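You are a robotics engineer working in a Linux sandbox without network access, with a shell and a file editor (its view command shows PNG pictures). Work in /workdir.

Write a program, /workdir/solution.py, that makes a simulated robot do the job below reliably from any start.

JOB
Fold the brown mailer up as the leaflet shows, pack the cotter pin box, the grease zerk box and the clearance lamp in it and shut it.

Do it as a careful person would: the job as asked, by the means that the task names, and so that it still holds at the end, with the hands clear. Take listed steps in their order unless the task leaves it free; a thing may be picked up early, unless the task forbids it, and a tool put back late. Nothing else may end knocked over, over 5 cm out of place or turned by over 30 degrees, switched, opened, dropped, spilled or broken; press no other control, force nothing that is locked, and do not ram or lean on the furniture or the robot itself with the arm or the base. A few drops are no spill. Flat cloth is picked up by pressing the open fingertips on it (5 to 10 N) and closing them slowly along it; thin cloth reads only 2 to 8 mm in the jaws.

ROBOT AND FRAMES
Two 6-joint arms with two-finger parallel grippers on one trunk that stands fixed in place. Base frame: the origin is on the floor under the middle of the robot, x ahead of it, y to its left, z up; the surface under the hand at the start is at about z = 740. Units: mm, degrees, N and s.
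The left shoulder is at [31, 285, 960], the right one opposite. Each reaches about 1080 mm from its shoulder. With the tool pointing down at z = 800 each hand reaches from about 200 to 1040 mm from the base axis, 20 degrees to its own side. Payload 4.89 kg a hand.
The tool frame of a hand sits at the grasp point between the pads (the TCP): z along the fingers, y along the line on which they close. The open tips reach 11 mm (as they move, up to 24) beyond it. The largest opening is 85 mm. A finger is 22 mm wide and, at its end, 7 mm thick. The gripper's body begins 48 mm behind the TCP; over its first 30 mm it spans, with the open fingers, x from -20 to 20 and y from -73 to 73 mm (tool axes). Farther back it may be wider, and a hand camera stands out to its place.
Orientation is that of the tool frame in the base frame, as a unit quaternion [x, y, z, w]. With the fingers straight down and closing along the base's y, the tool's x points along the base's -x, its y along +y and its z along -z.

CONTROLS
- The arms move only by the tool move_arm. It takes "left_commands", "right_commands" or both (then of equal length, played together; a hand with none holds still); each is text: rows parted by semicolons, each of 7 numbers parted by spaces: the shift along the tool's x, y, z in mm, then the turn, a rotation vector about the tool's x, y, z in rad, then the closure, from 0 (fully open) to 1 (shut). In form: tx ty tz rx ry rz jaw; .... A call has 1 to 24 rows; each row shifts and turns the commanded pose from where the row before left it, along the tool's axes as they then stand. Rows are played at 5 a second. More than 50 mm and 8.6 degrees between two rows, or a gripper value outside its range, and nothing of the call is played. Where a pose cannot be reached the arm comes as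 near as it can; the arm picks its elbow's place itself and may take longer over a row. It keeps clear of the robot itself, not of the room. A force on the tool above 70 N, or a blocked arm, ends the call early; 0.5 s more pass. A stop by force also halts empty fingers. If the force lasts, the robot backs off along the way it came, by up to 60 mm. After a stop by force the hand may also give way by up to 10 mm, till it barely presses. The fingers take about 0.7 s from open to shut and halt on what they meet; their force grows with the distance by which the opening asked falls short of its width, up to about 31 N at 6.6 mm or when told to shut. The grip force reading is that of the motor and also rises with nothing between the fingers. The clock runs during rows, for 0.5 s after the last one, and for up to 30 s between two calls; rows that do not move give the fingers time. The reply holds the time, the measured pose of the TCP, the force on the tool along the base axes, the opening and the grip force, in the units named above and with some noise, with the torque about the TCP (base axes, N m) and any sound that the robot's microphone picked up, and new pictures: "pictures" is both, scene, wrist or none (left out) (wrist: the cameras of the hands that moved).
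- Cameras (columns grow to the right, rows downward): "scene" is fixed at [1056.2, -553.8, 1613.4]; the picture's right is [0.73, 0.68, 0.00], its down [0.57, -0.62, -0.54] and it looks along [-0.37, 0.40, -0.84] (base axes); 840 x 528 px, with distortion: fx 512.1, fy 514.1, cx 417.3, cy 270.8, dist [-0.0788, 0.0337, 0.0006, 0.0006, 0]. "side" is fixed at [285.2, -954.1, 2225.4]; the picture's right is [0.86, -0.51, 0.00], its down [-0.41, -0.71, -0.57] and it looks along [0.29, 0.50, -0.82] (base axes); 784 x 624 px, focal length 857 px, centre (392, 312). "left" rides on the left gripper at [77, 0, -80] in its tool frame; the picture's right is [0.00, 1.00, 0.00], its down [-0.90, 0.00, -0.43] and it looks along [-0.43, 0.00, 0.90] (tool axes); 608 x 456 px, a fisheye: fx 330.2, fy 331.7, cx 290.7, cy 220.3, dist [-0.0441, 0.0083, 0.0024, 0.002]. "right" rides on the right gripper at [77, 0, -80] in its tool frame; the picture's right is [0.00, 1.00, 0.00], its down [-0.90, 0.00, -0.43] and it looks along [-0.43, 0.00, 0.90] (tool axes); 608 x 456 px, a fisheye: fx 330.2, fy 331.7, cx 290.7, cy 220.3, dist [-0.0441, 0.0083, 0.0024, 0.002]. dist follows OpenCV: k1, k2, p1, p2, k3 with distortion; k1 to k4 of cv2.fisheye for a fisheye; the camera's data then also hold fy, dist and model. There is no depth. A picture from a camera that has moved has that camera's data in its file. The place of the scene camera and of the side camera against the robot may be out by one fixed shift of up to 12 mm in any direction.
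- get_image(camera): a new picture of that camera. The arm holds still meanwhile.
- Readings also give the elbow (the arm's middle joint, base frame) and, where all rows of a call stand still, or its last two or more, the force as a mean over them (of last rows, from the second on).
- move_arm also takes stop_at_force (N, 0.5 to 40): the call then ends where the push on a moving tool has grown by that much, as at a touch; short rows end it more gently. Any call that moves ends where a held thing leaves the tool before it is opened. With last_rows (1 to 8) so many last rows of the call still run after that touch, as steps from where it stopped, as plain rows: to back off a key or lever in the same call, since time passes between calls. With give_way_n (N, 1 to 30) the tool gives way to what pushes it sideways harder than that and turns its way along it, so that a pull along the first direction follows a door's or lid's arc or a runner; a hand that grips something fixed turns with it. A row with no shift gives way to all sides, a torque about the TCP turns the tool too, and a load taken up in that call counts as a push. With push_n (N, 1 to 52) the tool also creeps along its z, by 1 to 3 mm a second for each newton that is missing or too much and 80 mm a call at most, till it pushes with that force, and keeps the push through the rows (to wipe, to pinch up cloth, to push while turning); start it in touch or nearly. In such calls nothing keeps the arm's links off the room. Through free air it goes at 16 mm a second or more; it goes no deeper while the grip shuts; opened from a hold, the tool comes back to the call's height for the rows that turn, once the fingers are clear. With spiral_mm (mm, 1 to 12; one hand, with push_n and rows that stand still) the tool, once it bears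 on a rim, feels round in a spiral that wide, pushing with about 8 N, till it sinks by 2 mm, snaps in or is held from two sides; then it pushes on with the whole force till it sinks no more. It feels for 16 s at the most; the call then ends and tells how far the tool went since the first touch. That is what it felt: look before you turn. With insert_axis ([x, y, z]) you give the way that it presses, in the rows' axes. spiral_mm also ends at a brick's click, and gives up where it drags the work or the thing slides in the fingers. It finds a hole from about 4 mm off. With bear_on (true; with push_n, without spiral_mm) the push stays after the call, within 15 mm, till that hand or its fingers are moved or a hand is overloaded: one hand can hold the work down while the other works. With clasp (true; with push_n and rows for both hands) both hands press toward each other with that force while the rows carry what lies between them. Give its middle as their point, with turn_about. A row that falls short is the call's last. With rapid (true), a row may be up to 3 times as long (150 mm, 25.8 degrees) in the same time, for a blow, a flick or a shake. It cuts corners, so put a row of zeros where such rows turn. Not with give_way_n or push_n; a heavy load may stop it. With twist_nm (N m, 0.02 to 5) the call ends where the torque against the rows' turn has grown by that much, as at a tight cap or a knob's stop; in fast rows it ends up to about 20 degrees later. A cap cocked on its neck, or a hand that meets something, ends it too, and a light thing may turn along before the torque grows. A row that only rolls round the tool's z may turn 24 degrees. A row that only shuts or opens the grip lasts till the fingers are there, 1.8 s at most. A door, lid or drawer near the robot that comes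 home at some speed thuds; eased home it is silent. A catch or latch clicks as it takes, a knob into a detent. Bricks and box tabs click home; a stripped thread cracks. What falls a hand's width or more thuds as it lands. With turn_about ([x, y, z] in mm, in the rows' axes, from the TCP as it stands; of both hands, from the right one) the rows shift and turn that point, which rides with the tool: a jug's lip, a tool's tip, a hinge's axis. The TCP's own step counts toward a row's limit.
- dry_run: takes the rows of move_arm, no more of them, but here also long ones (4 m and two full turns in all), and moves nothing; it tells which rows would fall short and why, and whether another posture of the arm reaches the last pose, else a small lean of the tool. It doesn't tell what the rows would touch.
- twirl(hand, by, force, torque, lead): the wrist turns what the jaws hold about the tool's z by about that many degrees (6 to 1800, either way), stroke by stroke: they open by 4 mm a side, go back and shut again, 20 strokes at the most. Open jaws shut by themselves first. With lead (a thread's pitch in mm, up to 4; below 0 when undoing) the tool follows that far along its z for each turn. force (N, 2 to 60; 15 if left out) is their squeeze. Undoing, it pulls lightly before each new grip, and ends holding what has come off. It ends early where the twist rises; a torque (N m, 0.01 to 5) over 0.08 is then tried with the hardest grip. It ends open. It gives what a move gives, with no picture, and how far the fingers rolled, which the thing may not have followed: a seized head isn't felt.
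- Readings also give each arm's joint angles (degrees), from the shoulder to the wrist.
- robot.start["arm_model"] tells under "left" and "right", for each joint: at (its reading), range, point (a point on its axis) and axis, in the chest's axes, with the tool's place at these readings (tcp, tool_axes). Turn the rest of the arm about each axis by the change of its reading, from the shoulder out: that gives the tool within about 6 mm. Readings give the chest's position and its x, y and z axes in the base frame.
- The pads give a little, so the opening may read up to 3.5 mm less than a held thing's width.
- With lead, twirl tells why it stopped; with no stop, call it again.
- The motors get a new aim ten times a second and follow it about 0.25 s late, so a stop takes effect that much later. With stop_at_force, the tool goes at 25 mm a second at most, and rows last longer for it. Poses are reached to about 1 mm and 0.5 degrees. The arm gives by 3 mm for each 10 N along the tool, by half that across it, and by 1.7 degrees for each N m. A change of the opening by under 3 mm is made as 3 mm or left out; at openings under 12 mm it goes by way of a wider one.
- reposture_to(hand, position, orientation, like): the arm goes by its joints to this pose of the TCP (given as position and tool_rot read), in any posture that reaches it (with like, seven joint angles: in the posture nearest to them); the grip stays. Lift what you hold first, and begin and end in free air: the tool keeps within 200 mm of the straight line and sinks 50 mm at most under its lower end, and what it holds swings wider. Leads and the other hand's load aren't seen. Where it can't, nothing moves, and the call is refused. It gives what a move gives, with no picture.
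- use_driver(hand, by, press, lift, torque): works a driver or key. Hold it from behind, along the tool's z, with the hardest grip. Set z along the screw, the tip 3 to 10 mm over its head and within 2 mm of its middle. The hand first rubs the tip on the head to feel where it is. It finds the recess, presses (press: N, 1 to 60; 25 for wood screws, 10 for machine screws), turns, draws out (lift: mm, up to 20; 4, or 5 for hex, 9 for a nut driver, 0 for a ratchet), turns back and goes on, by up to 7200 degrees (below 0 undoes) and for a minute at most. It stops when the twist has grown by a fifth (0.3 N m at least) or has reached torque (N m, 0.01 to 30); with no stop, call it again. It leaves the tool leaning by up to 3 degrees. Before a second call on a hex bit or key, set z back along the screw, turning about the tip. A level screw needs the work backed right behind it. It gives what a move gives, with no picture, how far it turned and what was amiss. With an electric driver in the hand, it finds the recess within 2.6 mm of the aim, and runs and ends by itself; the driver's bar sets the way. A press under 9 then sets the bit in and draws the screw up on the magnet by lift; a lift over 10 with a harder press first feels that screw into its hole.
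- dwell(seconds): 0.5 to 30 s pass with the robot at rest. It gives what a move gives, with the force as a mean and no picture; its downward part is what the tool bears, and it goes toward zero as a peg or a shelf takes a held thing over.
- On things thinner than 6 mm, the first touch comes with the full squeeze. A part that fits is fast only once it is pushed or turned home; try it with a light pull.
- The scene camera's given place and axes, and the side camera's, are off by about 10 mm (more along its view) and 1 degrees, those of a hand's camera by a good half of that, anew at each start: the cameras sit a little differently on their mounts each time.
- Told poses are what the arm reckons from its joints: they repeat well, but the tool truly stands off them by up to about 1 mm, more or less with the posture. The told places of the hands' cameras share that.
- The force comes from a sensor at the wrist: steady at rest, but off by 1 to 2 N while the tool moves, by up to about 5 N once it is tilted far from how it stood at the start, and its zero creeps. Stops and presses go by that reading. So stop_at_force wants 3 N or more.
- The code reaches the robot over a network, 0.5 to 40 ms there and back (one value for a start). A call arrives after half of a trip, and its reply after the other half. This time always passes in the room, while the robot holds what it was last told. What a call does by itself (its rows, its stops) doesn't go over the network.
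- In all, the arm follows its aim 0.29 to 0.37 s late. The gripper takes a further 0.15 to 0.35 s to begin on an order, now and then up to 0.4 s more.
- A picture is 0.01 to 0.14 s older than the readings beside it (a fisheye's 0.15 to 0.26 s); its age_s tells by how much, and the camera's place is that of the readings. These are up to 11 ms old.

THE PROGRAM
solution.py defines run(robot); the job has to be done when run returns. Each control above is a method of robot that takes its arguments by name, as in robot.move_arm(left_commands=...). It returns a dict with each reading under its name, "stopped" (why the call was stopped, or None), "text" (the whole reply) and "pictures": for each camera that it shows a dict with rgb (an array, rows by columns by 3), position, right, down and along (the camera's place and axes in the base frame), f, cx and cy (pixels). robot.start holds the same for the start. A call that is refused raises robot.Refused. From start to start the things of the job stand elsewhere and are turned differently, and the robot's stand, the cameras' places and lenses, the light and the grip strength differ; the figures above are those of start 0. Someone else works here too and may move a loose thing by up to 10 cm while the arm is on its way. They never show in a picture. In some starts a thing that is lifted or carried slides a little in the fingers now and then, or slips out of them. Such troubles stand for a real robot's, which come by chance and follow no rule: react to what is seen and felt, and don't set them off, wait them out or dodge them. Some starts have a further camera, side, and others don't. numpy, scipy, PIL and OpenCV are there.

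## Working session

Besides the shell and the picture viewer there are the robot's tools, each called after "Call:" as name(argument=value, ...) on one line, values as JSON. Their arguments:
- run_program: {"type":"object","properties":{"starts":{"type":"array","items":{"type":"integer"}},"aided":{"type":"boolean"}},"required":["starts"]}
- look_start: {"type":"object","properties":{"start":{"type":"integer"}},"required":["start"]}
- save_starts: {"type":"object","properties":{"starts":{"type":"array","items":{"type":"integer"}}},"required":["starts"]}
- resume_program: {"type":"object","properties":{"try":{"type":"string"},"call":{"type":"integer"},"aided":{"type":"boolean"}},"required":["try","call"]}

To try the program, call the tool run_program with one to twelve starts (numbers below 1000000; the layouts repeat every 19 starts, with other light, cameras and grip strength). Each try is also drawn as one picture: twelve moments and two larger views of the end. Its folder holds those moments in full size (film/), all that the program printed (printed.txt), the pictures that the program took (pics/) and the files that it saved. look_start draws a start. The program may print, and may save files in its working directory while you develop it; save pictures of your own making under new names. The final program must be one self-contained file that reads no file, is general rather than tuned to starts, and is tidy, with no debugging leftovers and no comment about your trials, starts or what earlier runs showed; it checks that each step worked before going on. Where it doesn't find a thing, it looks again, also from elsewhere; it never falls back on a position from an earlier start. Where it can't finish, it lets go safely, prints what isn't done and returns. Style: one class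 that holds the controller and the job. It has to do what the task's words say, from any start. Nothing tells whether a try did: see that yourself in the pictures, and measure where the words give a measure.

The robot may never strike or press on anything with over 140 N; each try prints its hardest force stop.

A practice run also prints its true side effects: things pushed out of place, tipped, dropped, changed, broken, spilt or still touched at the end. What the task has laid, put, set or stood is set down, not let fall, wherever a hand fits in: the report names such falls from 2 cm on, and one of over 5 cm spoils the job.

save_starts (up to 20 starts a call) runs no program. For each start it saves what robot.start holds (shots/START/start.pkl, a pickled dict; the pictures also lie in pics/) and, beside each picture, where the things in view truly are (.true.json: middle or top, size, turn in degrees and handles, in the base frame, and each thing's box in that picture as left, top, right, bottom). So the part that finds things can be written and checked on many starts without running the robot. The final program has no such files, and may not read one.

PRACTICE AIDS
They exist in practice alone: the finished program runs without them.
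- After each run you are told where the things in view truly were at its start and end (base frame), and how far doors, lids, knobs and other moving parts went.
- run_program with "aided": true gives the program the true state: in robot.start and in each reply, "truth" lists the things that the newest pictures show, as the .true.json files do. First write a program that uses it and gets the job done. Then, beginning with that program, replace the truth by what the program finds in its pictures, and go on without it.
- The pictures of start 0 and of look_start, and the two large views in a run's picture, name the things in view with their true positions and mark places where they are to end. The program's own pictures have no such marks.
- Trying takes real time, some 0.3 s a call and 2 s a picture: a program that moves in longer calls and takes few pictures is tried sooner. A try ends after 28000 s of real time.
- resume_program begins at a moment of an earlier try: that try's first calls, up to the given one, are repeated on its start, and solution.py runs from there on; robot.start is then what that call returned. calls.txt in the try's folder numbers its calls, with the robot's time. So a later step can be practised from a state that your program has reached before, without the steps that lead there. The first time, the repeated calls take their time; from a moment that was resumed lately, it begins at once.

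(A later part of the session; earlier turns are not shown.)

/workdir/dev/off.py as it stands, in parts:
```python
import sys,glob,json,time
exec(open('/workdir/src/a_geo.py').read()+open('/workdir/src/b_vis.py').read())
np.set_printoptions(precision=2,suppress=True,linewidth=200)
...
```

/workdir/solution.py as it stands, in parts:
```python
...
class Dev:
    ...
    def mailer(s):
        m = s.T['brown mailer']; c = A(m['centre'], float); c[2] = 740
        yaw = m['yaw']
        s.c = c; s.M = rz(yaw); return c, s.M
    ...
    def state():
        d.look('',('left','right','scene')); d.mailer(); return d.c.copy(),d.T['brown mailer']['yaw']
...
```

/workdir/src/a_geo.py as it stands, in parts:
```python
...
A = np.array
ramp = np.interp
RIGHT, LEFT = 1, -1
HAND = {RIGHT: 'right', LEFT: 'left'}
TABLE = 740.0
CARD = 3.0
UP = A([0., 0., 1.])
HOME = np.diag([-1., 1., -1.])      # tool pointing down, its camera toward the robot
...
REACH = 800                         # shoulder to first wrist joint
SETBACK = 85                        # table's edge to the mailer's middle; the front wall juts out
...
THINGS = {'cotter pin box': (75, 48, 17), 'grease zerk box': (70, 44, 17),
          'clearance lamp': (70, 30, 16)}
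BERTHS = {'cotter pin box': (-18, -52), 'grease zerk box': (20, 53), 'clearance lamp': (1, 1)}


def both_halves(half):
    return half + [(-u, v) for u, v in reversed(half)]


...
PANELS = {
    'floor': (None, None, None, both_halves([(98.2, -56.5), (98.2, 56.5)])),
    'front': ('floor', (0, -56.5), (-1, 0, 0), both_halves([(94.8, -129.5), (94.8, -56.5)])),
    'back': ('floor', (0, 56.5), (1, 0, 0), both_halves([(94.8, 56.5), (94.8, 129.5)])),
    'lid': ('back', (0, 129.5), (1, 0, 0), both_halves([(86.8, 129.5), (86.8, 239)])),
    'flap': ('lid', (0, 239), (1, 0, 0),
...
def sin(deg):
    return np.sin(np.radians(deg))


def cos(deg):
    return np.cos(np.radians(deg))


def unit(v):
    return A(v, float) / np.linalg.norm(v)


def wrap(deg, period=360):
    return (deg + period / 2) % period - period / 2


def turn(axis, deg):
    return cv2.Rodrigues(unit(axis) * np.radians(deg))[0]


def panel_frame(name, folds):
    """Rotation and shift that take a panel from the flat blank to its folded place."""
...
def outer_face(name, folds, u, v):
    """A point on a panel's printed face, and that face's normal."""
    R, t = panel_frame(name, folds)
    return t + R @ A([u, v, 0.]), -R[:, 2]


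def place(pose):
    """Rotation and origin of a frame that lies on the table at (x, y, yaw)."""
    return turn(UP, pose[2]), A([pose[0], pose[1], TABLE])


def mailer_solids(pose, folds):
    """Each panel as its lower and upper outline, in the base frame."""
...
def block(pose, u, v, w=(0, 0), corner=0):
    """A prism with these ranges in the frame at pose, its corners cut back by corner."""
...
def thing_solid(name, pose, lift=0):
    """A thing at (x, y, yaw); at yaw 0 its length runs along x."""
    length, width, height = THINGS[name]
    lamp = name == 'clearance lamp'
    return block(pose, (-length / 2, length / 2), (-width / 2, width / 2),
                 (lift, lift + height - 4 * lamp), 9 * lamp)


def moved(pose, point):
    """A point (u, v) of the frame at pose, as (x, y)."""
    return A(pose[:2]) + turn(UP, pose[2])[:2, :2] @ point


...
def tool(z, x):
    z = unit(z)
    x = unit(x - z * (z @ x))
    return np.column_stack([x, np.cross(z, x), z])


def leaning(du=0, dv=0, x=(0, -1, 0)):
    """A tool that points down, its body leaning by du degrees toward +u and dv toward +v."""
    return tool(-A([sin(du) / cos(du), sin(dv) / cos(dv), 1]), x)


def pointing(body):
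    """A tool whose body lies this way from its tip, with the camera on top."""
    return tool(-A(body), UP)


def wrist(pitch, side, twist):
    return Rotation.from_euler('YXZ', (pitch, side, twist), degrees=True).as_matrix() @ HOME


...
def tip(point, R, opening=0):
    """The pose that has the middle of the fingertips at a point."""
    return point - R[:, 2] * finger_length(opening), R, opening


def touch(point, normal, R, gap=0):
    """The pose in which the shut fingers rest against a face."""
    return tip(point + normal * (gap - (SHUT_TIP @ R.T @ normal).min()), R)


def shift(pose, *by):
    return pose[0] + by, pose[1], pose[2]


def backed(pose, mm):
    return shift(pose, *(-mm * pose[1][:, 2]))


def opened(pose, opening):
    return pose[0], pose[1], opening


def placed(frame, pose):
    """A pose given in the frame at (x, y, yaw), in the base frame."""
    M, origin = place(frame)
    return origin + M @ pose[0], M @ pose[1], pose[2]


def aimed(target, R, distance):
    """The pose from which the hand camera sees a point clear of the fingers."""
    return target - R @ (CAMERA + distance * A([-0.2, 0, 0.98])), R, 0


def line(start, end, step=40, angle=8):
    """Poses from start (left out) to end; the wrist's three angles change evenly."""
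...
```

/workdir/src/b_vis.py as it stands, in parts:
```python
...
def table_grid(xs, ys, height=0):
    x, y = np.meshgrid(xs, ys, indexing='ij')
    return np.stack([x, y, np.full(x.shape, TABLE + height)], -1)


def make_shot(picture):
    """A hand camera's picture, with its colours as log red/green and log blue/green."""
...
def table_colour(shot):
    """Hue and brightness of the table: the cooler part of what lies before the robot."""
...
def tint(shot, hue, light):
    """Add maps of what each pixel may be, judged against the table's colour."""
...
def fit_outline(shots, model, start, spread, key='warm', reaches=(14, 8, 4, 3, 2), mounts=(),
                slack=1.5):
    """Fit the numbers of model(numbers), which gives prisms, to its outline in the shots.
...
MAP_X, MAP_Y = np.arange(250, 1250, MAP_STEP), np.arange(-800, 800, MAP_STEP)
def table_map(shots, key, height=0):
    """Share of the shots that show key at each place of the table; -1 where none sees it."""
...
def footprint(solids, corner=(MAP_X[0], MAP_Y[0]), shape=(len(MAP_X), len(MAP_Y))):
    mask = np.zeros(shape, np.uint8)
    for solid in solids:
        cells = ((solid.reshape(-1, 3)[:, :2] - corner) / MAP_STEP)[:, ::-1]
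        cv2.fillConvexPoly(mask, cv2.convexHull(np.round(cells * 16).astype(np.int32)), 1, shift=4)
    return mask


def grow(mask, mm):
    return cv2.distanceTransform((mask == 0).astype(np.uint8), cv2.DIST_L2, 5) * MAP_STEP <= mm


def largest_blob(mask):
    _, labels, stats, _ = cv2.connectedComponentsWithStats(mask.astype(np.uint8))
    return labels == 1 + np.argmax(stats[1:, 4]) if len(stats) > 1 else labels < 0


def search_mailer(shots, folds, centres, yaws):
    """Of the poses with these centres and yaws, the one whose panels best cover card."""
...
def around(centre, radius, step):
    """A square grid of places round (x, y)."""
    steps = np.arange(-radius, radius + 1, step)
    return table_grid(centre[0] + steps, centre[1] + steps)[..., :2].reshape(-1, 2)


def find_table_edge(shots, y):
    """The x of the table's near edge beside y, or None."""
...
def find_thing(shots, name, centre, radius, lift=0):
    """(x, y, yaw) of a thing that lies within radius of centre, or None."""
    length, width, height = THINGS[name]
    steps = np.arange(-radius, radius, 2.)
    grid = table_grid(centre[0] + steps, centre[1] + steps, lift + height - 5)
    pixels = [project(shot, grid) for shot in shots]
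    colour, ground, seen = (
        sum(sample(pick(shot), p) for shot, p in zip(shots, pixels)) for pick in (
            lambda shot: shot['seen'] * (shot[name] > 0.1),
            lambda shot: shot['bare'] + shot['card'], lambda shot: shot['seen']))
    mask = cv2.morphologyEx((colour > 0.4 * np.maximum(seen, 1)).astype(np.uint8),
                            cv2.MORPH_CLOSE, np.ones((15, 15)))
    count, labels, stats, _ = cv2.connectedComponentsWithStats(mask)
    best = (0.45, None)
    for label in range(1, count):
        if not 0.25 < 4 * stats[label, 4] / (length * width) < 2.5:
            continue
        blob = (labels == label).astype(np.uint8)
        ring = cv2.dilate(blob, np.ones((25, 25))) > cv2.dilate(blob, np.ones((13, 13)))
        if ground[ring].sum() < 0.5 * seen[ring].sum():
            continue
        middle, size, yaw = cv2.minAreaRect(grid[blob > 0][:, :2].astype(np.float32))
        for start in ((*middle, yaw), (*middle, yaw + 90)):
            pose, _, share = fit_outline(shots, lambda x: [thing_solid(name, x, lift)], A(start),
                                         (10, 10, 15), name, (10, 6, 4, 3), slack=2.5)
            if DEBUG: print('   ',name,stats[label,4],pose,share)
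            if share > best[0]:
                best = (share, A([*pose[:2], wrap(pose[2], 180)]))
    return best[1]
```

```bash
cd /workdir; python3 - <<'E'
s=open('src/b_vis.py').read()
s=s.replace("""            if DEBUG: print('   ',name,stats[label,4],pose,share)\n""","")
s=s.replace("""        for start in ((*middle, yaw), (*middle, yaw + 90)):
            pose, _, share = fit_outline(shots, lambda x: [thing_solid(name, x, lift)], A(start),
                                         (10, 10, 15), name, (10, 6, 4, 3), slack=2.5)
""","""        zoom = max(1, 330 / np.linalg.norm(shots[0]['position'] - (*middle, TABLE + lift)))
        for start in ((*middle, yaw), (*middle, yaw + 90)):
            pose, _, share = fit_outline(shots, lambda x: [thing_solid(name, x, lift)], A(start),
                                         (10, 10, 15), name, np.ceil(zoom * A([10, 6, 4, 3])),
                                         slack=2.2 * zoom)
""").replace("middle, size, yaw =","middle, _, yaw =").replace("best = (0.45, None)","best = (0.35, None)")
open('src/b_vis.py','w').write(s)
s=open('src/a_geo.py').read()
s=s.replace("'cotter pin box': (-18, -52), 'grease zerk box': (20, 53), 'clearance lamp': (1, 1)","'cotter pin box': (-18, -53), 'grease zerk box': (20, 55), 'clearance lamp': (2, 2)")
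open('src/a_geo.py','w').write(s)
E
cat > src/c_job.py <<'E'


class MailerJob:
    """Drives the two arms and takes the mailer through the steps of its leaflet."""

    def __init__(self, robot):
        self.robot = robot
        self.reply = robot.start
        self.aim = {}                                   # each hand's commanded pose
        self.mount = {s: np.zeros(6) for s in HAND}     # error of each hand camera's mount
        self.colour = {}                                # the table as each camera sees it
        self.edge = self.leaflet = None                 # x of the table's edge, of the leaflet
        self.pose = None                                # the mailer's x, y and yaw
        self.folds = {}                                 # each panel's angle
        self.things = {}                                # each thing's x, y and yaw
        self.carrier = None                             # the hand that holds a thing
        for s in HAND:
            self.sync(s, self.read(s, 'grip_width'))

    # Motion

    def read(self, s, what):
        return self.reply[f'{HAND[s]}_{what}']

    def measured(self, s):
        return A(self.read(s, 'position')), Rotation.from_quat(self.read(s, 'tool_rot')).as_matrix()

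    def sync(self, s, opening=None):
        self.aim[s] = (*self.measured(s), self.aim[s][2] if opening is None else opening)

    def here(self, s):
        """A hand's commanded pose in the mailer frame."""
        M, origin = place(self.pose)
        return M.T @ (self.aim[s][0] - origin), M.T @ self.aim[s][1], self.aim[s][2]

    def reaches(self, s, pose):
        model = self.robot.start['arm_model'][HAND[s]]
        shoulder = A(self.robot.start['chest position']) + model['point'][0]
        arm = pose[0] - 242 * pose[1][:, 2] - shoulder
        heading = np.arctan2(arm[1], arm[0]) - s * np.arcsin(134 / max(np.hypot(*arm[:2]), 134))
        across = A([-np.sin(heading), np.cos(heading), 0])
        arm += 100 * unit(np.cross(across, pose[1][:, 2])) - s * 134 * across
        return np.linalg.norm(arm) < REACH

    def rows(self, s, path):
        text = []
        for (p, R, _), (q, Q, opening) in zip([self.aim[s]] + path, path):
            row = (*R.T @ (q - p), *Rotation.from_matrix(R.T @ Q).as_rotvec(),
                   np.clip(1 - opening / 85, 0, 1))
            text.append(' '.join(f'{number:.5f}' for number in row))
        return '; '.join(text)

    def play(self, paths, **options):
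        """Play each hand's list of poses. Returns whether the call ended early."""
        for s, path in paths.items():
            if not all(self.reaches(s, pose) for pose in path):
                raise RuntimeError(f'a place is out of reach of the {HAND[s]} hand')
        restarts = 0
        while any(paths.values()):
            paths = {s: line(self.aim[s], path[0], 48, 8.4) + path[1:] for s, path in paths.items()}
            count = max(map(len, paths.values()))
            paths = {s: path + path[-1:] * (count - len(path)) for s, path in paths.items()}
            self.reply = self.robot.move_arm(**options, **{
                f'{HAND[s]}_commands': self.rows(s, path[:24]) for s, path in paths.items()})
            stopped = self.reply['stopped']
            row = re.search(r'row (\d+)', stopped or '')
            done = int(row[1]) if row else min(count, 24)
            for s, path in paths.items():
                self.aim[s] = path[done - 1]
                position, R = self.measured(s)
                lost = (np.linalg.norm(position - self.aim[s][0]) > 30
                        or np.trace(R.T @ self.aim[s][1]) < 1 + 2 * cos(12))
                if stopped or lost or 'push_n' in options:
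                    self.sync(s)
                if lost and not stopped:
                    raise RuntimeError(f'the {HAND[s]} arm does not follow its orders')
            if stopped and 'left the tool' in stopped and not self.carrier and restarts < 8:
                restarts += 1       # card that springs off a finger reads as a lost load
                done = min(done, count - 1)
            elif stopped and ('left the tool' in stopped or 'force on the tool changed' in stopped):
                return True
            elif stopped:
                raise RuntimeError(f'the arm was {stopped}')
            paths = {s: path[done:] for s, path in paths.items()}
        return False

    def move(self, ways, step=40, **options):
        """Move hands through their lists of base frame poses, on straight lines."""
        return self.play({
            s: [pose for leg in zip([self.aim[s], *way], way) for pose in line(*leg, step)]
            for s, way in ways.items()}, **options)

    def go(self, s, *way, **options):
        """Move a hand through poses of the mailer frame."""
        return self.move({s: [placed(self.pose, pose) for pose in way]}, **options)

    def sweep(self, s, pose_at, start, end, step=6, rest=2):
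        """Move a hand along a curve of poses of the mailer frame."""
        count = int(np.ceil(abs(end - start) / step))
        values = [*np.linspace(start, end, count + 1)[1:]] + [end] * rest
        self.play({s: [placed(self.pose, pose_at(value)) for value in values]})

    def grip(self, s, opening):
        self.play({s: [opened(self.aim[s], opening)] * 3})
        return self.read(s, 'grip_width')

    def wait(self, seconds):
        self.reply = self.robot.dwell(seconds=seconds)

    def hold_down(self, s, u, v, R, force):
        """Press the blank on the table and keep pressing."""
        self.go(s, tip((u, v, 55), R), tip((u, v, 20), R))
        if not self.go(s, tip((u, v, -5), R), step=2, stop_at_force=6):
            raise RuntimeError('the finger finds nothing to hold down')
        self.play({s: [self.aim[s]] * 6}, push_n=force, bear_on=True,
                  insert_axis=list(-self.aim[s][1].T @ UP))

    def let_up(self, s):
        self.go(s, shift(self.here(s), 0, 0, 45), step=15)
        self.wait(0.5)
        self.sync(s)

    def park(self, *sides, frame=None):
        """Bring hands, each beside the mailer, to where their cameras see all of it."""
        frame = self.pose if frame is None else frame
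        self.move({s: [placed(frame, tip((s * 215, -45, 255), leaning(25 * s, 0)))]
                   for s in sides})

    # Seeing

    def look(self, *sides):
        self.wait(0.5)
        shots = []
        for s in sides:
            self.sync(s)
            shot = make_shot(self.robot.get_image(camera=HAND[s])['pictures'][HAND[s]])
            shot.update(side=s, fix=self.mount[s])
            if s not in self.colour:
                self.colour[s] = table_colour(shot)
            tint(shot, *self.colour[s])
            shots.append(shot)
        return shots

    def overview(self, x=690, y=240):
        """Pictures of the whole table, from high up."""
        self.move({s: [shift(self.aim[s], 0, 0, max(TABLE + 300 - self.aim[s][0][2], 0)),
                       (A([x, -s * y, TABLE + 450]), wrist(5, 0, 0), 0)] for s in HAND})
        return self.look(*HAND)

    def fit_mailer(self, shots, free=(), mounts=(), rough=False):
        """Fit the mailer's pose and the angles of the free panels; tell whether it matches."""
        def model(x):
            return mailer_solids(x, {**self.folds, **dict(zip(free, x[3:]))})
        start = A([*self.pose, *(self.folds.get(name, 0) for name in free)])
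        x, _, share = fit_outline(shots, model, start, [30, 30, 10] + [8] * len(free), 'warm',
                                  (22, 14, 8, 4, 3, 2)[0 if rough else 1:], mounts)
        if share > 0.55:
            self.pose = x[:3]
            self.folds.update(zip(free, x[3:]))
        return share > 0.55

    def locate(self, shots, free=(), mounts=()):
        """Find the mailer near where it was, or else farther off."""
        if self.pose is not None and self.fit_mailer(shots, free, mounts, rough=not self.folds):
            return True
        before = self.pose
        if self.folds:
            centre, yaws = before, before[2] + np.arange(-42, 43, 6)
        else:
            card = largest_blob(table_map(shots, 'card') > 0.5)
            if not card.any():
                return False
            centre, yaws = table_grid(MAP_X, MAP_Y)[card].mean(0), np.arange(-270, 90, 6)
        self.pose = search_mailer(shots, self.folds, around(centre, 120, 12), yaws)
        if self.fit_mailer(shots, free, mounts, rough=True):
            return True
        self.pose = before
        return False

    def inspect(self, *sides, free=(), frame=None):
        """Look at the mailer with these hands, from a second place if need be."""
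        self.park(*sides, frame=frame)
        if self.locate(self.look(*sides), free):
            return
        self.move({s: [shift(self.aim[s], -40, -s * 40, 90)] for s in sides})
        if not self.locate(self.look(*sides), free):
            raise RuntimeError('the mailer does not look as it should')

    def survey(self):
        """Find the blank, the table's edge and the things. Returns the map of free places."""
        for x, y in ((690, 240), (620, 330), (740, 170)):
            shots = self.overview(x, y)
            if not self.locate(shots, mounts=tuple(HAND)):
                continue
            self.edge = find_table_edge(shots, 0)
            self.things = {name: find_thing(shots, name, (750, 0), 720) for name in THINGS}
            if self.edge and all(pose is not None for pose in self.things.values()):
                break
        else:
            raise RuntimeError('the blank, the table edge or a thing to pack is not in sight')
        solids = [thing_solid(*thing) for thing in self.things.items()]
        free = grow(footprint(solids + mailer_solids(self.pose, {})), 24)
        free = ~grow(~grow(free | (table_map(shots, 'bare') > 0.45), 8), 8)
        x, y = np.meshgrid(MAP_X, MAP_Y, indexing='ij')
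        taken = grow(~grow(free, 12), 12) & (x > self.edge + 330) & (np.abs(y) < 330)
        self.leaflet = x[taken].min(initial=MAP_X[-1])
        return free

    def calibrate(self):
        """Find how the hand cameras truly sit, from views of the flat blank."""
        self.park(*HAND)
        shots = self.look(*HAND)
        target = A([*moved(self.pose, (0, 60)), TABLE])
        for s in HAND:
            self.go(-s, tip((-s * 340, -45, 270), leaning(-25 * s, 0)))
            for angles, distance in (((-12, 0, 75 * s), 420), ((0, 18 * s, 0), 320),
                                     ((4, -8 * s, -75 * s), 400)):
                self.move({s: [aimed(target, wrist(*angles), distance)]})
                shots += self.look(s)
            self.park(s)
        if not self.locate(shots, mounts=tuple(HAND)):
            raise RuntimeError('the blank does not look as it should')
        self.edge = find_table_edge(shots, self.pose[1]) or self.edge

    # Picking and placing

    def grasp_pose(self, name, pose, lift=0):
        """The hand's pose on a thing: across its width, leaning clear of the upright lid."""
        return placed((*pose[:2], pose[2] - 90),
                      tip((0, 0, 5 + lift), leaning(0, -12), THINGS[name][1]))

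    def spot(self, s, name, radius, lift=0):
        """Look for a thing near its last place. Returns how far off it is, or None."""
        old = self.things[name]
        new = find_thing(self.look(s), name, old, radius, lift)
        if new is None:
            return None
        yaw = old[2] + wrap(new[2] - old[2], 180)
        self.things[name] = A([*new[:2], yaw if abs(yaw) < 115 else new[2]])
        return np.linalg.norm(new[:2] - old[:2]) + 0.5 * abs(self.things[name][2] - old[2])

    def pick(self, s, name, lift=0):
        """Take a thing that lies lift above the table; follow it if it is moved meanwhile."""
        width = THINGS[name][1]

        def above(height):
            return opened(self.grasp_pose(name, self.things[name], lift + height), width + 26)
        for _ in range(8):
            self.move({s: [above(85)]})
            off = self.spot(s, name, 170, lift)
            if off is None:
                self.move({s: [shift(above(270), -60, 0, 0)]})
                if self.spot(s, name, 330, lift) is None:
                    break
            if off is None or off > 20:
                continue
            self.move({s: [above(45)]})
            if not self.move({s: [above(0)]}, step=5, stop_at_force=6):
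                off = self.spot(s, name, 90, lift)
                if off is not None and off < 8:
                    self.move({s: [above(0)]})
                    held = self.grip(s, width - 4.5)
                    if abs(held - width + 2) < 3.5 and self.read(s, 'finger_force') > 4:
                        self.carrier = s
                        return
                    self.grip(s, width + 26)
            self.move({s: [shift(self.aim[s], 0, 0, 60)]})
        raise RuntimeError(f'the {name} cannot be picked up')

    def carry(self, name, *way):
        """Move the held thing through base frame poses. Returns whether it is still held."""
        s = self.carrier
        slipped = self.move({s: [opened(pose, self.aim[s][2]) for pose in way]}, step=30)
        if slipped or self.read(s, 'finger_force') < 2.5:
            self.carrier = None
        return self.carrier is not None

    def set_down(self, name, pose, lift=0):
        """Lower the held thing till it rests, and open. Returns how high it rests."""
        s = self.carrier
        end = opened(self.grasp_pose(name, pose, lift - 3), self.aim[s][2])
        self.move({s: [end]}, step=2, stop_at_force=3)
        height = self.aim[s][0][2] - end[0][2] - 3
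        self.grip(s, THINGS[name][1] + 6)
        self.carrier = None
        self.things[name] = A(pose, float)
        self.move({s: [shift(self.aim[s], 0, 0, 30)]})
        return height

    # Laying the blank square at the table's edge

    def next_stop(self, pose, goal):
        """Where one stroke is to take the blank: it turns only where it has room to."""
        middle, end = moved(pose, MIDDLE), moved(goal, MIDDLE)
        angle = wrap(goal[2] - pose[2])
        if abs(angle) > 25:
            end[0] = np.clip(self.leaflet - 295, end[0] - 40, end[0])
            angle = 0 if middle[0] - end[0] > 25 else np.clip(angle, -36, 36)
        way = end - middle
        way *= min(1, 170 / (np.linalg.norm(way) + 1e-9))
        yaw = pose[2] + angle
        return A([*moved((*middle + way, yaw), -MIDDLE), yaw])

    def between(self, start, end, part):
        """The blank's pose part of the way through a stroke."""
        middle = (1 - part) * moved(start, MIDDLE) + part * moved(end, MIDDLE)
        yaw = start[2] + part * (end[2] - start[2])
        return A([*moved((*middle, yaw), -MIDDLE), yaw])

    def room_needed(self, goal):
        """Map of where the blank sweeps on its way to goal, and where the hands will work."""
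        poses = [self.pose]
        for _ in range(8):
            end = self.next_stop(poses[-1], goal)
            poses += [self.between(poses[-1], end, part) for part in (0.25, 0.5, 0.75, 1)]
        lanes = [block(goal, (-305, 305), (-45, -5)), block(goal, (0, 160), (160, 290)),
                 block(goal, (-255, 255), (-20, 160), corner=50)]
        return grow(footprint([solid for pose in poses for solid in mailer_solids(pose, {})]
                              + lanes), 14)

    def in_the_way(self, room):
        return [name for name, pose in self.things.items()
                if (room & (footprint([thing_solid(name, pose)]) > 0)).any()]

    def make_room(self):
        """Choose where to fold the mailer, and put things that lie in the way aside."""
        free = self.survey()
        goals = [A([self.edge + SETBACK, y, -90]) for y in range(-70, 51, 20)]
        goal = min(goals, key=lambda goal: abs(goal[1] - self.pose[1])
                   + 300 * len(self.in_the_way(self.room_needed(goal))))
        for _ in range(4):
            goal[0] = self.edge + SETBACK
            room = self.room_needed(goal)
            names = self.in_the_way(room)
            if not names:
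                return goal
            for name in names:
                self.put_aside(name, free & ~room, RIGHT if self.things[name][1] < goal[1] else LEFT)
            free = self.survey()
        raise RuntimeError('there is no room to fold the mailer')

    def put_aside(self, name, free, s):
        others = [thing_solid(*thing) for thing in self.things.items() if thing[0] != name]
        places = table_grid(MAP_X, MAP_Y)[~grow(~free | grow(footprint(others), 25), 58)][:, :2]
        places = places[(places[:, 0] < 850) & (-s * places[:, 1] > 150)]
        if len(places) == 0:
            raise RuntimeError(f'there is no place to put the {name} aside')
        pose = (*places[np.argmin(np.linalg.norm(places - self.things[name][:2], axis=1))], 0)
        self.move({-s: [(A([600, s * 330, TABLE + 400]), HOME, 0)]})
        self.pick(s, name)
        if self.carry(name, shift(self.aim[s], 0, 0, 19), self.grasp_pose(name, pose, 19)):
            self.set_down(name, pose)
        self.move({s: [shift(self.aim[s], 0, 0, 100)]})

    def drag(self, end):
        """Slide the blank to a pose with a finger of each hand pressed on it."""
        middles = moved(end, MIDDLE) - moved(self.pose, MIDDLE)
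        angle = end[2] - self.pose[2]
        count = int(max(np.linalg.norm(middles) / 18, abs(angle) / 3.5, 4))
        poses = [self.between(self.pose, end, part) for part in np.linspace(0, 1.1, count + 1)]
        tracks = [A([moved(pose, spot) for pose in poses]) for spot in DRAG_SPOTS]
        tracks = [track for track in tracks if track[:, 0].min() > self.edge + 25]
        pairs = [(right, left) for right in tracks for left in tracks
                 if (left[:, 1] - right[:, 1]).min() > 170 and max(*left[:, 0], *right[:, 0]) < 920
                 and right[:, 1].max() < 120 and left[:, 1].min() > -120]
        if not pairs:
            raise RuntimeError('the fingers find no two places to slide the blank by')
        pair = max(pairs, key=lambda pair: np.linalg.norm(pair[0][0] - pair[1][0]) - np.linalg.norm(
            (pair[0][0] + pair[1][0]) / 2 - moved(self.pose, MIDDLE)))
        twists = [turn(UP, pose[2] - self.pose[2] - angle / 2) @ HOME for pose in poses]
        paths = {s: [tip(A([*point, TABLE + CARD - 3]), R) for point, R in zip(track, twists)]
                 for s, track in zip((RIGHT, LEFT), pair)}
        self.move({s: [shift(path[0], 0, 0, 60), shift(path[0], 0, 0, 10)]
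                   for s, path in paths.items()})
        self.play({s: line(self.aim[s], path[0], 3.5) + path + path[-1:]
                   for s, path in paths.items()})
        self.move({s: [shift(self.aim[s], 0, 0, 50)] for s in HAND})

    def slide_to(self, goal):
        for _ in range(16):
            off = np.abs([*(self.pose - goal)[:2], wrap(self.pose[2] - goal[2])])
            if (off < (6, 25, 2.5)).all():
                self.pose[2] = wrap(self.pose[2])
                return
            end = self.next_stop(self.pose, goal)
            way = moved(end, MIDDLE) - moved(self.pose, MIDDLE)
            end[:2] += 2.5 * way / max(np.linalg.norm(way), 5)      # the fingers flex
            self.drag(end)
            self.inspect(*HAND, frame=goal)
        raise RuntimeError('the blank does not slide into place')

    def lay_out(self):
        """Bring the blank square to the robot, its front wall jutting over the table's edge."""
        goal = self.make_room()
        self.slide_to(goal)
        self.calibrate()
        goal[0] = self.edge + SETBACK
        self.slide_to(goal)
E
sed -i 's/^SETBACK = 85 .*/&\nMIDDLE = A([0., 65.])               # middle of the flat blank\nDRAG_SPOTS = [(s * u, v) for s in HAND\n              for u, v in ((215, 0), (140, 0), (60, -100), (118, 90), (110, 190), (50, 270))]/' src/a_geo.py
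```

```text
(no output)
```

```bash
cd /workdir; cat > src/d_fold.py <<'E'

    # Front and back wall

    @staticmethod
    def behind_back(angle, low=0):
        """The right finger behind the back wall: far up on the lid, or (low = 1) on the wall."""
        high_body = A([0.85, *(ramp(angle, (15, 90, 140), k) for k in ((.1, .3, .1), (.45, .4, .6)))])
        low_body = A([ramp(angle, (80, 140), k) for k in ((.62, .55), (.68, .3), (.4, .78))])
        body = unit((1 - low) * high_body + low * low_body)
        point, normal = outer_face('back', {'back': angle}, 58 - 8 * low, 252.5 - 136 * low)
        return touch(point, normal, pointing(body), 28 * max(0, -body @ normal))

    @staticmethod
    def behind_front(angle):
        """The right finger under the front wall, or against it once it stands."""
        R = leaning(15, ramp(angle, (90, 150), (-28, -5)))
        point, _ = outer_face('front', {'front': angle}, 35, -ramp(angle, (70, 100), (128.5, 118.5)))
        return tip(point + R @ (11, 0, ramp(angle, (0, 40, 70, 100), (18, 13, 10, 0))), R)

    def raise_back(self):
        """Tip the blank over the table's edge, get a finger under its lid and lift that."""
        R = self.behind_back(10)[1]
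        self.move({s: [placed(self.pose, pose) for pose in way] for s, way in (
            (LEFT, [tip((-40, -120, 60), leaning()), tip((-40, -120, 10), leaning())]),
            (RIGHT, [tip((130, 262, 110), R), tip((120, 262, 24), R)]))})
        self.go(LEFT, tip((-40, -120, -5), leaning()), step=3)
        self.go(RIGHT, tip((58, 254, 18), R), step=15)
        self.go(LEFT, tip((-40, -120, 50), leaning()), step=8)
        self.hold_down(LEFT, -65, -10, leaning(-50, -10), 35)
        self.sweep(RIGHT, self.behind_back, 12, 100, 5)
        self.sweep(RIGHT, self.behind_back, 100, 36, 8, 0)
        self.go(RIGHT, shift(self.here(RIGHT), 130, 10, 20), tip((215, 100, 200), R))
        self.folds['back'] = 39

    def raise_front(self):
        start = self.behind_front(-8)
        self.go(RIGHT, tip((100, -150, 80), start[1]), shift(start, 0, -30, 60),
                shift(start, 0, -30, 0), start)
        self.sweep(RIGHT, self.behind_front, -8, 100)
        self.sweep(RIGHT, self.behind_front, 100, 42, 8, 0)
        self.go(RIGHT, shift(self.here(RIGHT), 0, -15, 80))
        self.folds['front'] = 49

    def overfold_back(self):
        start = self.behind_back(self.folds['back'] - 6)
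        self.go(RIGHT, shift(start, 150, -20, 50), shift(start, 130, 10, 20), start)
        self.sweep(RIGHT, self.behind_back, self.folds['back'] - 6, 128, rest=0)
        self.sweep(RIGHT, lambda low: self.behind_back(128, low), 0, 1, 0.12)
        self.sweep(RIGHT, lambda angle: self.behind_back(angle, 1), 128, 152)
        self.wait(10)
        self.sweep(RIGHT, lambda angle: self.behind_back(angle, 1), 152, 75)
        self.go(RIGHT, shift(self.here(RIGHT), 150, 20, 40), tip((230, 0, 200), leaning(25, 0)))
        self.folds.update({'back': 85, ('back ear', RIGHT): -9, ('back ear', LEFT): -9})

    def overfold_front(self):
        first = self.folds['front'] - 4
        start = self.behind_front(first)
        self.go(RIGHT, shift(start, 30, -20, 70), shift(start, 0, -10, 0), start)
        self.sweep(RIGHT, self.behind_front, first, 150)
        self.wait(10)
        self.sweep(RIGHT, self.behind_front, 150, 65)
        self.go(RIGHT, shift(self.here(RIGHT), 60, -10, 80))
        self.folds.update({'front': 87, ('front ear', RIGHT): -9, ('front ear', LEFT): -9})

    def stand_walls(self):
        """Card springs back by almost half, so each wall is bent far past upright."""
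        self.raise_back()
        self.raise_front()
        self.inspect(RIGHT, free=('front', 'back', 'lid'))
        self.let_up(LEFT)
        self.hold_down(LEFT, -190, 0, leaning(-30, 0), 40)
        self.overfold_back()
        self.overfold_front()
        self.let_up(LEFT)
        self.inspect(*HAND, free=('front', 'back', 'lid'))

    # Ears and side walls

    def grip_front(self, s, u=38, lean=25):
        """Hold the mailer by its front wall."""
        R = leaning(lean * s, 0, (s, 0, 0))
        seat = tip((u * s, -57, 37), R)
        self.go(s, *(opened(pose, 38) for pose in (
            tip((200 * s, -80, 170), R), shift(backed(seat, 80), 0, -6, 0), seat)))
        self.grip(s, 0)
        self.go(s, shift(seat, 0, 0.5, -1))
        self.expect(1.5 < self.read(s, 'grip_width') < 6, 'the front wall is not in the fingers')
        self.folds['front'] = 90

    def release_front(self, s):
        self.grip(s, 30)
        out = backed(self.here(s), 80)
        self.go(s, out, opened(tip((215 * s, -80, 170), out[1]), 30))

    def fold_ears(self, s):
        rigid = self.folds.get(('outer', -s), 0) > 45      # else the back wall gives way

        def back(angle):
            body = (s * ramp(angle, (60, 110, 160), (.77, .55, .25)),
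                    ramp(angle, (0, 40, 75, 110, 160), (.25, .12, -.17, -.33, -.38)),
                    ramp(angle, (60, 110, 160), (.58, .78, .9)))
            wall = 89 if rigid else ramp(angle, (0, 60, 100, 160), (85, 89, 85, 72))
            face = outer_face(('back ear', s), {'back': wall, ('back ear', s): angle},
                              s * 135.3, ramp(angle, (75, 130), (73.5, 86.5)))
            return touch(*face, tool(-A(body), (0, -1, ramp(angle, (0, 90), (0.5, 0)))))

        def front(angle):
            face = outer_face(('front ear', s), {'front': 90, ('front ear', s): angle},
                              s * 133.8, -100.5)
            return touch(*face, leaning(s * ramp(angle, (90, 160), (25, 20)),
                                        ramp(angle, (0, 90, 160), (-15, -10, 3))))
        start = back(-24)
        self.go(s, tip((220 * s, -40, 130), start[1]), shift(start, 60 * s, 10, 45), start)
        peak = 157 if rigid else 160
        self.sweep(s, back, -24, peak, 10)
        self.wait(4)
        self.sweep(s, back, peak, 70, 10)
        start = front(-30)
        self.go(s, shift(self.here(s), 50 * s, 0, 75), shift(start, 20 * s, -5, 60), start)
        self.sweep(s, front, -30, 157, 10)
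        self.wait(4)
        self.sweep(s, front, 157, 70, 10)
        self.go(s, shift(self.here(s), 50 * s, 0, 55))
        self.folds.update({('front ear', s): 90, ('back ear', s): 90})
        if not rigid:
            self.right_back(s)

    def right_back(self, s):
        """Push the back wall upright again."""
        def behind(angle):
            return touch(*outer_face('back', {'back': angle}, 70 * s, 166.5),
                         pointing((0.8 * s, 0.45, 0.4)))
        self.go(s, shift(behind(55), 130 * s, 0, 40), behind(55))
        self.sweep(s, behind, 55, 100)
        self.sweep(s, behind, 100, 70)
        self.go(s, shift(self.here(s), 140 * s, 0, 30))
        self.folds['back'] = 85

    def raise_side(self, s):
        """The holding hand tilts the mailer; the other gets under the side panel and lifts it."""
        R = leaning(45 * s, 0)
        seat = self.here(-s)

        def tilted(angle):
            Q, pivot = turn((0, -s, 0), angle), A([-99 * s, 0, 0])
            return pivot + Q @ (seat[0] - pivot), Q @ seat[1], 0

        def under(angle):
            if angle > 45:
                return touch(*outer_face(('outer', s), {('outer', s): angle}, 223.2 * s, -25), R)
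            rim, _ = outer_face(('outer', s), {('outer', s): angle}, 248.2 * s, -25)
            depth = ramp(angle, (14, 45), (18, 25))
            return tip(rim + (s * 0.707 * (12 - depth), 0, -0.707 * (12 + depth) - 1.5), R)
        start = under(14)
        self.go(s, shift(start, 45 * s, 0, 60), shift(start, 45 * s, 0, 0))
        self.sweep(-s, tilted, 0, 8, 2)
        self.go(s, start, step=15)
        self.sweep(-s, tilted, 8, 0, 2)
        self.sweep(s, under, 14, 97)

    def roll_side(self, s):
        """Roll the side panel over the ears and pinch it home. Returns whether it is."""
        def over(angle, opening=58):
            R = leaning(s * ramp(angle, (100, 150), (15, 0)), -5)
            rim = min(0.75 * angle, 90)
            normal = A([s * cos(angle), 0, sin(angle)])
            point = (A([s * (98.2 - 6.8 * sin(rim)), -5, 74.6 + 6.8 * cos(rim)]) + 1.5 * normal
                     + ramp(angle, (0, 90, 180), (50, 48, 45)) * A([-s * sin(angle), 0, cos(angle)]))
            outline = A([(x, s * y, z) for x in (-10, 10) for y, z in ((-3.5, 0), (3.5, 0), (8.5, -6))])
            point = point - normal * (outline @ R.T @ normal).min()
            return tip(point - R[:, 1] * s * (opening / 2 + 3.5), R, opening)
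        self.go(s, over(15, 0))
        self.play({s: [placed(self.pose, over(35))] * 6})
        self.sweep(s, over, 35, 125)
        R = leaning(0, -5)
        for opening, w in ((46, 32), (37, 24), (29, 17), (20, 13), (10, 14)):
            self.play({s: [placed(self.pose, tip((s * (100 - opening / 2), -5, w), R, opening))] * 4})
        width = self.grip(s, 0)
        self.grip(s, 26)
        self.go(s, opened(tip((95 * s, -5, 92), R), 26))
        self.folds.update({('outer', s): 90, ('rim', s): 92, ('inner', s): 88})
        return 7 < width < 12

    def press_rim(self, s):
        R = leaning(0, -5)
        self.play({s: [placed(self.pose, tip((91 * s, -5, 84), R))] * 5})
        self.go(s, tip((91 * s, -5, 65), R), step=1.5, stop_at_force=20)
        self.go(s, shift(self.here(s), 0, -10, 45), tip((215 * s, -60, 170), R))

    def lock_side(self, s):
        self.grip_front(-s)
        self.inspect(s, free=('back', 'lid'))
        self.fold_ears(s)
        self.inspect(s, free=('back', 'lid', ('front ear', s), ('back ear', s)))
        self.raise_side(s)
        self.expect(self.roll_side(s), f'the {HAND[s]} side wall does not lock')
        self.press_rim(s)
        self.release_front(-s)
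        self.inspect(*HAND, free=('back', 'lid'))

    # Packing

    def local(self, name):
        """A thing's u, v and turn in the mailer frame."""
        M, origin = place(self.pose)
        pose = self.things[name]
        return A([*(pose[:2] - origin[:2]) @ M[:2, :2], wrap(pose[2] - self.pose[2] - 90, 180)])

    def berth(self, u, v=4):
        return A([*moved(self.pose, (u, v)), self.pose[2] + 90])

    def bring(self, s, name):
        """Carry a thing round the lid and into the mailer. Returns whether it got there."""
        u, v, _ = self.local(name)
        out = s * max(abs(u), 290)
        self.go(s, tip((s * 300, -30, 150), leaning(0, -12)),
                tip((out, min(v, 220), 130), leaning(0, -12)))
        self.pick(s, name)
        u, v, _ = self.local(name)
        first = BERTHS[name][0]
        way = [self.grasp_pose(name, self.berth(*at), lift) for at, lift in (
            ((out, min(v, 220)), 19), ((out, min(v, -20)), 19), ((s * 170, -20), 19),
            ((s * 165, -20), 88), ((first, -5), 88))]
        if not self.carry(name, shift(self.aim[s], 0, 0, 19), *way):
            return False
        self.things[name] = self.berth(first, -5)
        self.spot(s, name, 70, 88)
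        slide = np.clip(self.local(name)[1] + 5, -15, 15)
        end = self.berth(first, 4 - slide)
        if not self.carry(name, self.grasp_pose(name, end, 70), self.grasp_pose(name, end, 14)):
            return False
        self.set_down(name, end, CARD)
        return True

    def push(self, s, name, u):
        """Push a thing sideways on the mailer's floor, where the open hand does not fit."""
        now, v, _ = self.local(name)
        way = np.sign(u - now)
        half = THINGS[name][1] / 2 + 11
        R = leaning(0, -12)
        v = np.clip(v, -8, 8)
        self.go(s, tip((now - way * (half + 8), v, 40), R))
        self.grip(s, 0)
        self.go(s, tip((now - way * (half + 8), v, 9), R), tip((u - way * half, v, 9), R),
                tip((u - way * (half + 5), v, 12), R), step=8)
        self.things[name] = self.berth(u, v)

    def pack(self, name):
        for _ in range(4):
            s = RIGHT if self.local(name)[0] > 0 else LEFT
            self.go(-s, tip((-s * 300, -45, 255), leaning(-25 * s, 0)))
            if self.bring(s, name):
                break
            self.move({s: [shift(self.aim[s], 0, 0, 60)]})
            self.park(s)
            self.spot(s, name, 500)
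        first, last = BERTHS[name]
        if last != first:
            self.push(s, name, last)
        self.go(s, tip((0, -8, 105), leaning(0, -12)))
        self.spot(s, name, 110, CARD)
        self.go(s, tip((s * 215, -70, 150), leaning(0, -12)))
        self.inspect(*HAND, free=('lid',))

    # Wings, tuck flap and lid

    def fold_wing(self, s, peak=163):
        def behind(angle):
            folds = {'back': 90, ('wing', s): angle,
                     'lid': ramp(angle, (0, 20, 60, 90, 120, 150, 170), (0, 9, 6, 0, -6, -10, -11))}
            around, up = (ramp(angle, (0, 90, 170), k) for k in ((30, -5, -38), (25, 20, 15)))
            return touch(*outer_face(('wing', s), folds, s * 133.8, 191.5),
                         pointing((s * cos(around) * cos(up), sin(around) * cos(up), sin(up))))
        start = behind(-25)
        self.go(s, tip((260 * s, -60, 170), start[1]), shift(start, 90 * s, 10, 20), start)
        self.sweep(s, behind, -25, peak, 10)
        self.wait(3)
        self.sweep(s, behind, peak, 70, 10)
        self.go(s, shift(self.here(s), 130 * s, 0, 30))
        self.folds['wing', s] = 95

    def fold_flap(self, peak=105):
        def pinch(angle, opening=0):
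            Q, t = panel_frame('flap', {'back': 90, 'lid': ramp(angle, (0, 70), (0, -15)),
                                        'flap': angle})
            R = tool(Q @ (-cos(55), -sin(55), 0), Q[:, 0])
            return opened(tip(t + Q @ (42, 261, 1.5), R), opening)
        start = pinch(0, 38)
        self.go(RIGHT, opened(tip((240, -20, 260), start[1]), 38), backed(start, 90), start)
        self.expect(1.5 < self.grip(RIGHT, 0) < 6, 'the tuck flap is not in the fingers')
        self.sweep(RIGHT, pinch, 0, peak, 7)
        self.wait(3)
        self.sweep(RIGHT, pinch, peak, 55, 7)
        self.grip(RIGHT, 38)
        self.go(RIGHT, backed(pinch(55, 38), 100))
        self.folds['flap'] = 52

    def crease_lid(self):
        self.grip_front(RIGHT, 14, 8)
        self.fold_wing(LEFT)
        self.release_front(RIGHT)
        self.inspect(*HAND, free=('lid', ('wing', LEFT)))
        self.grip_front(LEFT, 14, 8)
        self.fold_flap()
        self.fold_wing(RIGHT)
        self.release_front(LEFT)
        self.inspect(*HAND, free=('lid', 'flap', ('wing', LEFT), ('wing', RIGHT)))

    def shut_lid(self):
        """One open hand spans lid and flap, curls the flap in and steers it behind the wall."""
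        span, u = 62, -12

        def fork(on_lid, way):
            R = tool(np.cross((1, 0, 0), way), (1, 0, 0))
            return tip(on_lid + way * span / 2, R, span)

        def curling(step):
            lid, flap, down = (ramp(step, range(len(CURL)), column) for column in CURL.T)
            folds = {'back': 90, 'lid': lid, 'flap': flap}
            back = np.sqrt(span ** 2 - (down * sin(flap)) ** 2) - down * cos(flap)
            on_flap = outer_face('flap', folds, u, 239 + down)[0]
            way = unit(on_flap - outer_face('lid', folds, u, 239 - back)[0])
            if way[2] > sin(27):
                way = A([0, -cos(27), sin(27)])
            return fork(on_flap - way * span, way)

        def pressing(lid):
            slope = ramp(lid, (76, 80), (last_slope, 15))
            back = ramp(lid, (76, 80, 86), (62, 54, 50))
            return fork(outer_face('lid', {'back': 90, 'lid': lid}, u, 239 - back)[0],
                        A([0, -cos(slope), sin(slope)]))
        R = pointing((-0.68, 0.47, 0.56))
        stop = touch(A([-35, 58.5, 45]), A([0, 1, 0]), R)
        self.go(LEFT, tip((-240, 60, 150), R), tip((-170, 130, 90), R), shift(stop, 0, 25, 0), stop)
        start = curling(0)
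        self.go(RIGHT, tip((200, 20, 280), start[1], span), shift(start, 0, 0, 45), start)
        self.sweep(RIGHT, curling, 0, len(CURL) - 1, 0.25, 0)
        last_slope = np.degrees(np.arcsin(self.here(RIGHT)[1][2, 1]))
        self.sweep(RIGHT, pressing, 76, 92, 1)
        self.go(RIGHT, shift(self.here(RIGHT), 0, 0, 90))
        self.go(LEFT, shift(stop, 0, 25, 0), tip((-170, 130, 90), R), tip((-240, 60, 150), R))
        self.folds.update({'lid': 90, 'flap': 90})
        self.inspect(*HAND, free=('lid',))

    # The job

    @staticmethod
    def expect(holds, otherwise):
        if not holds:
            raise RuntimeError(otherwise)

    def steps(self):
        return [('laying the blank out', self.lay_out),
                ('front and back wall', self.stand_walls),
                ('right side wall', lambda: self.lock_side(RIGHT)),
                ('left side wall', lambda: self.lock_side(LEFT)),
                *((f'packing the {name}', lambda name=name: self.pack(name)) for name in THINGS),
                ('wings and tuck flap', self.crease_lid),
                ('shutting the lid', self.shut_lid)]
E
python3 - <<'E'
s=open('/workdir/src/a_geo.py').read()
s=s.replace("""

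def both_halves""","""
# Shutting the lid: angles of lid and tuck flap, and how far down the flap the finger bears.
CURL = A([(0, 50, 45), (3, 68, 45), (8, 80, 46), (15, 87, 48), (30, 92, 50), (42, 108, 51),
          (48, 117, 51), (54, 118, 51), (60, 112, 44), (68, 103, 28), (76, 97, 10)], float)


def both_halves""",1)
open('/workdir/src/a_geo.py','w').write(s)
E
cat > dev/tail.py <<'E'


import pickle, base64, traceback, time
np.set_printoptions(precision=1, suppress=True, linewidth=200)
SH = {'front wall':'front','back wall':'back','lid':'lid','tuck flap':'flap'}
for _s,_h in HAND.items():
    SH.update({f'{_h} front ear':('front ear',_s),f'{_h} back ear':('back ear',_s),f'{_h} outer wall':('outer',_s),f'{_h} wall top':('rim',_s),f'{_h} inner wall':('inner',_s),f'{_h} lid wing':('wing',_s)})
def short(k): return k[0].upper()+k[1] if isinstance(k,str) else 'lr'[k[1]>0]+''.join(w[0] for w in k[0].split())
class Spy:
    def __init__(s, robot): s.r=robot; s.start=robot.start; s.Refused=robot.Refused; s.n=0; s.T={}; s.new={}; s.log=open('log.txt','w'); s.note(robot.start)
    def note(s,r):
        for t in r.get('truth') or []: s.T[t['name']]=s.new[t['name']]=t
    def __getattr__(s,k):
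        def f(**kw):
            r=getattr(s.r,k)(**kw); s.n+=1; s.note(r)
            if k!='get_image':
                ex=[l[:200] for l in r['text'].split('chest axes')[-1].split('\n')[1:] if l.strip()]
                fr=[x.name for x in traceback.extract_stack()[:-1] if x.name not in('play','move','go','sweep','<lambda>','run','<module>')][-2:]
                s.log.write('%d t%.0f %s %s\n'%(s.n,r['clock'],'/'.join(fr),' | '.join('%s %s F%s w%s f%s'%(h[0],A(r[h+'_position']),A(r[h+'_ft_force']),r[h+'_grip_width'],r[h+'_finger_force']) for h in ('left','right') if h+'_commands' in kw))+''.join('      >> %s\n'%e for e in ex)); s.log.flush()
            return r
        return f
class Dev(MailerJob):
    def say(s,*a):
        t=' '.join(str(x) for x in a); s.robot.log.write('# '+t+'\n')
        if VERBOSE: print(t)
    def look(s,*sides):
        s.robot.new={}; shots=super().look(*sides); s.shots=shots
        for i,x in enumerate(shots): x['n']=s.robot.n-len(shots)+1+i
        return shots
    def locate(s,shots,free=(),mounts=()):
        before=(None if s.pose is None else s.pose.copy(),dict(s.folds)); ok=super().locate(shots,free,mounts)
        m=s.robot.new.get('brown mailer'); tf={v:s.robot.new['brown mailer '+k]['now'] for k,v in SH.items() if 'brown mailer '+k in s.robot.new}
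        tp=A([*m['centre'][:2],m['yaw']]) if m else None
        with open('fits.pkl','ab') as f: pickle.dump(dict(pics=[(x['n'],x['side']) for x in shots],before=before,free=free,true=(tp,tf),mount=s.mount,colour=s.colour,step=s.step),f)
        share=fit_outline(shots,lambda x:mailer_solids(x,s.folds),s.pose,[1,1,1],reaches=(2,))[2] if s.pose is not None else 0
        s.say('%d loc'%s.robot.n,'ok' if ok else 'FAIL',s.pose,'%.2f'%share,'' if m is None or s.pose is None else 'err %s'%A([*(s.pose-tp)[:2],wrap(s.pose[2]-tp[2])]),' '.join('%s%.0f/%s'%(short(k),s.folds.get(k,0),'%.0f'%tf[k] if k in tf else '?') for k in PANELS if k in free or k in tf and abs(tf[k]-s.folds.get(k,0))>4))
        return ok
    def spot(s,h,name,radius,lift=0):
        off=super().spot(h,name,radius,lift); t=s.robot.new.get(name); p=s.things[name]
        s.say('%d spot'%s.robot.n,name[:6],None if off is None else '%.0f'%off,s.local(name),'' if t is None else 'err %s z%.0f'%(A([*(p[:2]-t['centre'][:2]),wrap(p[2]-t['yaw'],180)]),t['centre'][2]-748))
        return off
    def expect(s,ok,msg):
        if not ok: s.say('EXPECT',msg); super().expect(ok,msg)
    def make_room(s):
        g=super().make_room(); s.say('goal',g,'edge',s.edge,'leaflet',s.leaflet); return g
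KEEP=('mount','colour','edge','leaflet','pose','folds','things','carrier','aim')
def run(robot):
    job=Dev(Spy(robot)); first=0
    if STATE:
        st=pickle.loads(base64.b64decode(STATE)); first=st.pop('i'); job.robot.n=st.pop('n'); job.__dict__.update(st)
    steps=job.steps()
    try:
        for i,(name,step) in list(enumerate(steps))[first:LAST]:
            job.step=name; pickle.dump(dict({k:getattr(job,k) for k in KEEP},i=i,n=job.robot.n),open('state%d.pkl'%i,'wb'))
            job.say('==',i,name,'call',job.robot.n); step()
        if i+1<len(steps): pickle.dump(dict({k:getattr(job,k) for k in KEEP},i=i+1,n=job.robot.n),open('state%d.pkl'%(i+1),'wb'))
        print('DONE',job.robot.n)
    except RuntimeError as e:
        print('FAILED',name,job.robot.n,e,[x.name for x in traceback.extract_tb(e.__traceback__)][1:])
        robot.get_image(camera='scene')
E
cat > mk.sh <<'E'
#!/bin/bash
# usage: mk.sh [last step] [state.pkl] ; V=0 for quiet
cd /workdir; cat src/*.py dev/tail.py > solution.py
python3 - "$@" <<'P'
import sys,base64,pickle,os
a=sys.argv[1:]; st=open(a[1],'rb').read() if len(a)>1 else b''
open('solution.py','a').write('VERBOSE=%s; LAST=%s; STATE=%r\n'%(os.environ.get('V','1'),a[0] if a else 99,base64.b64encode(st).decode()))
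if st: print('resume at call',pickle.loads(st)['n'])
P
python3 -m py_compile solution.py
E
./mk.sh 2; head -5 runs/033_start4/calls.txt | cut -c1-150; ls runs/033_start4
```

```text
1 2.2 s move_arm
2 2.2 s get_image
3 2.3 s get_image
4 5.2 s move_arm
5 5.2 s get_image
calls.txt
film
film.png
pics
printed.txt
solution.py
```

```bash
cd /workdir; ./mk.sh
```

```text
(no output)
```

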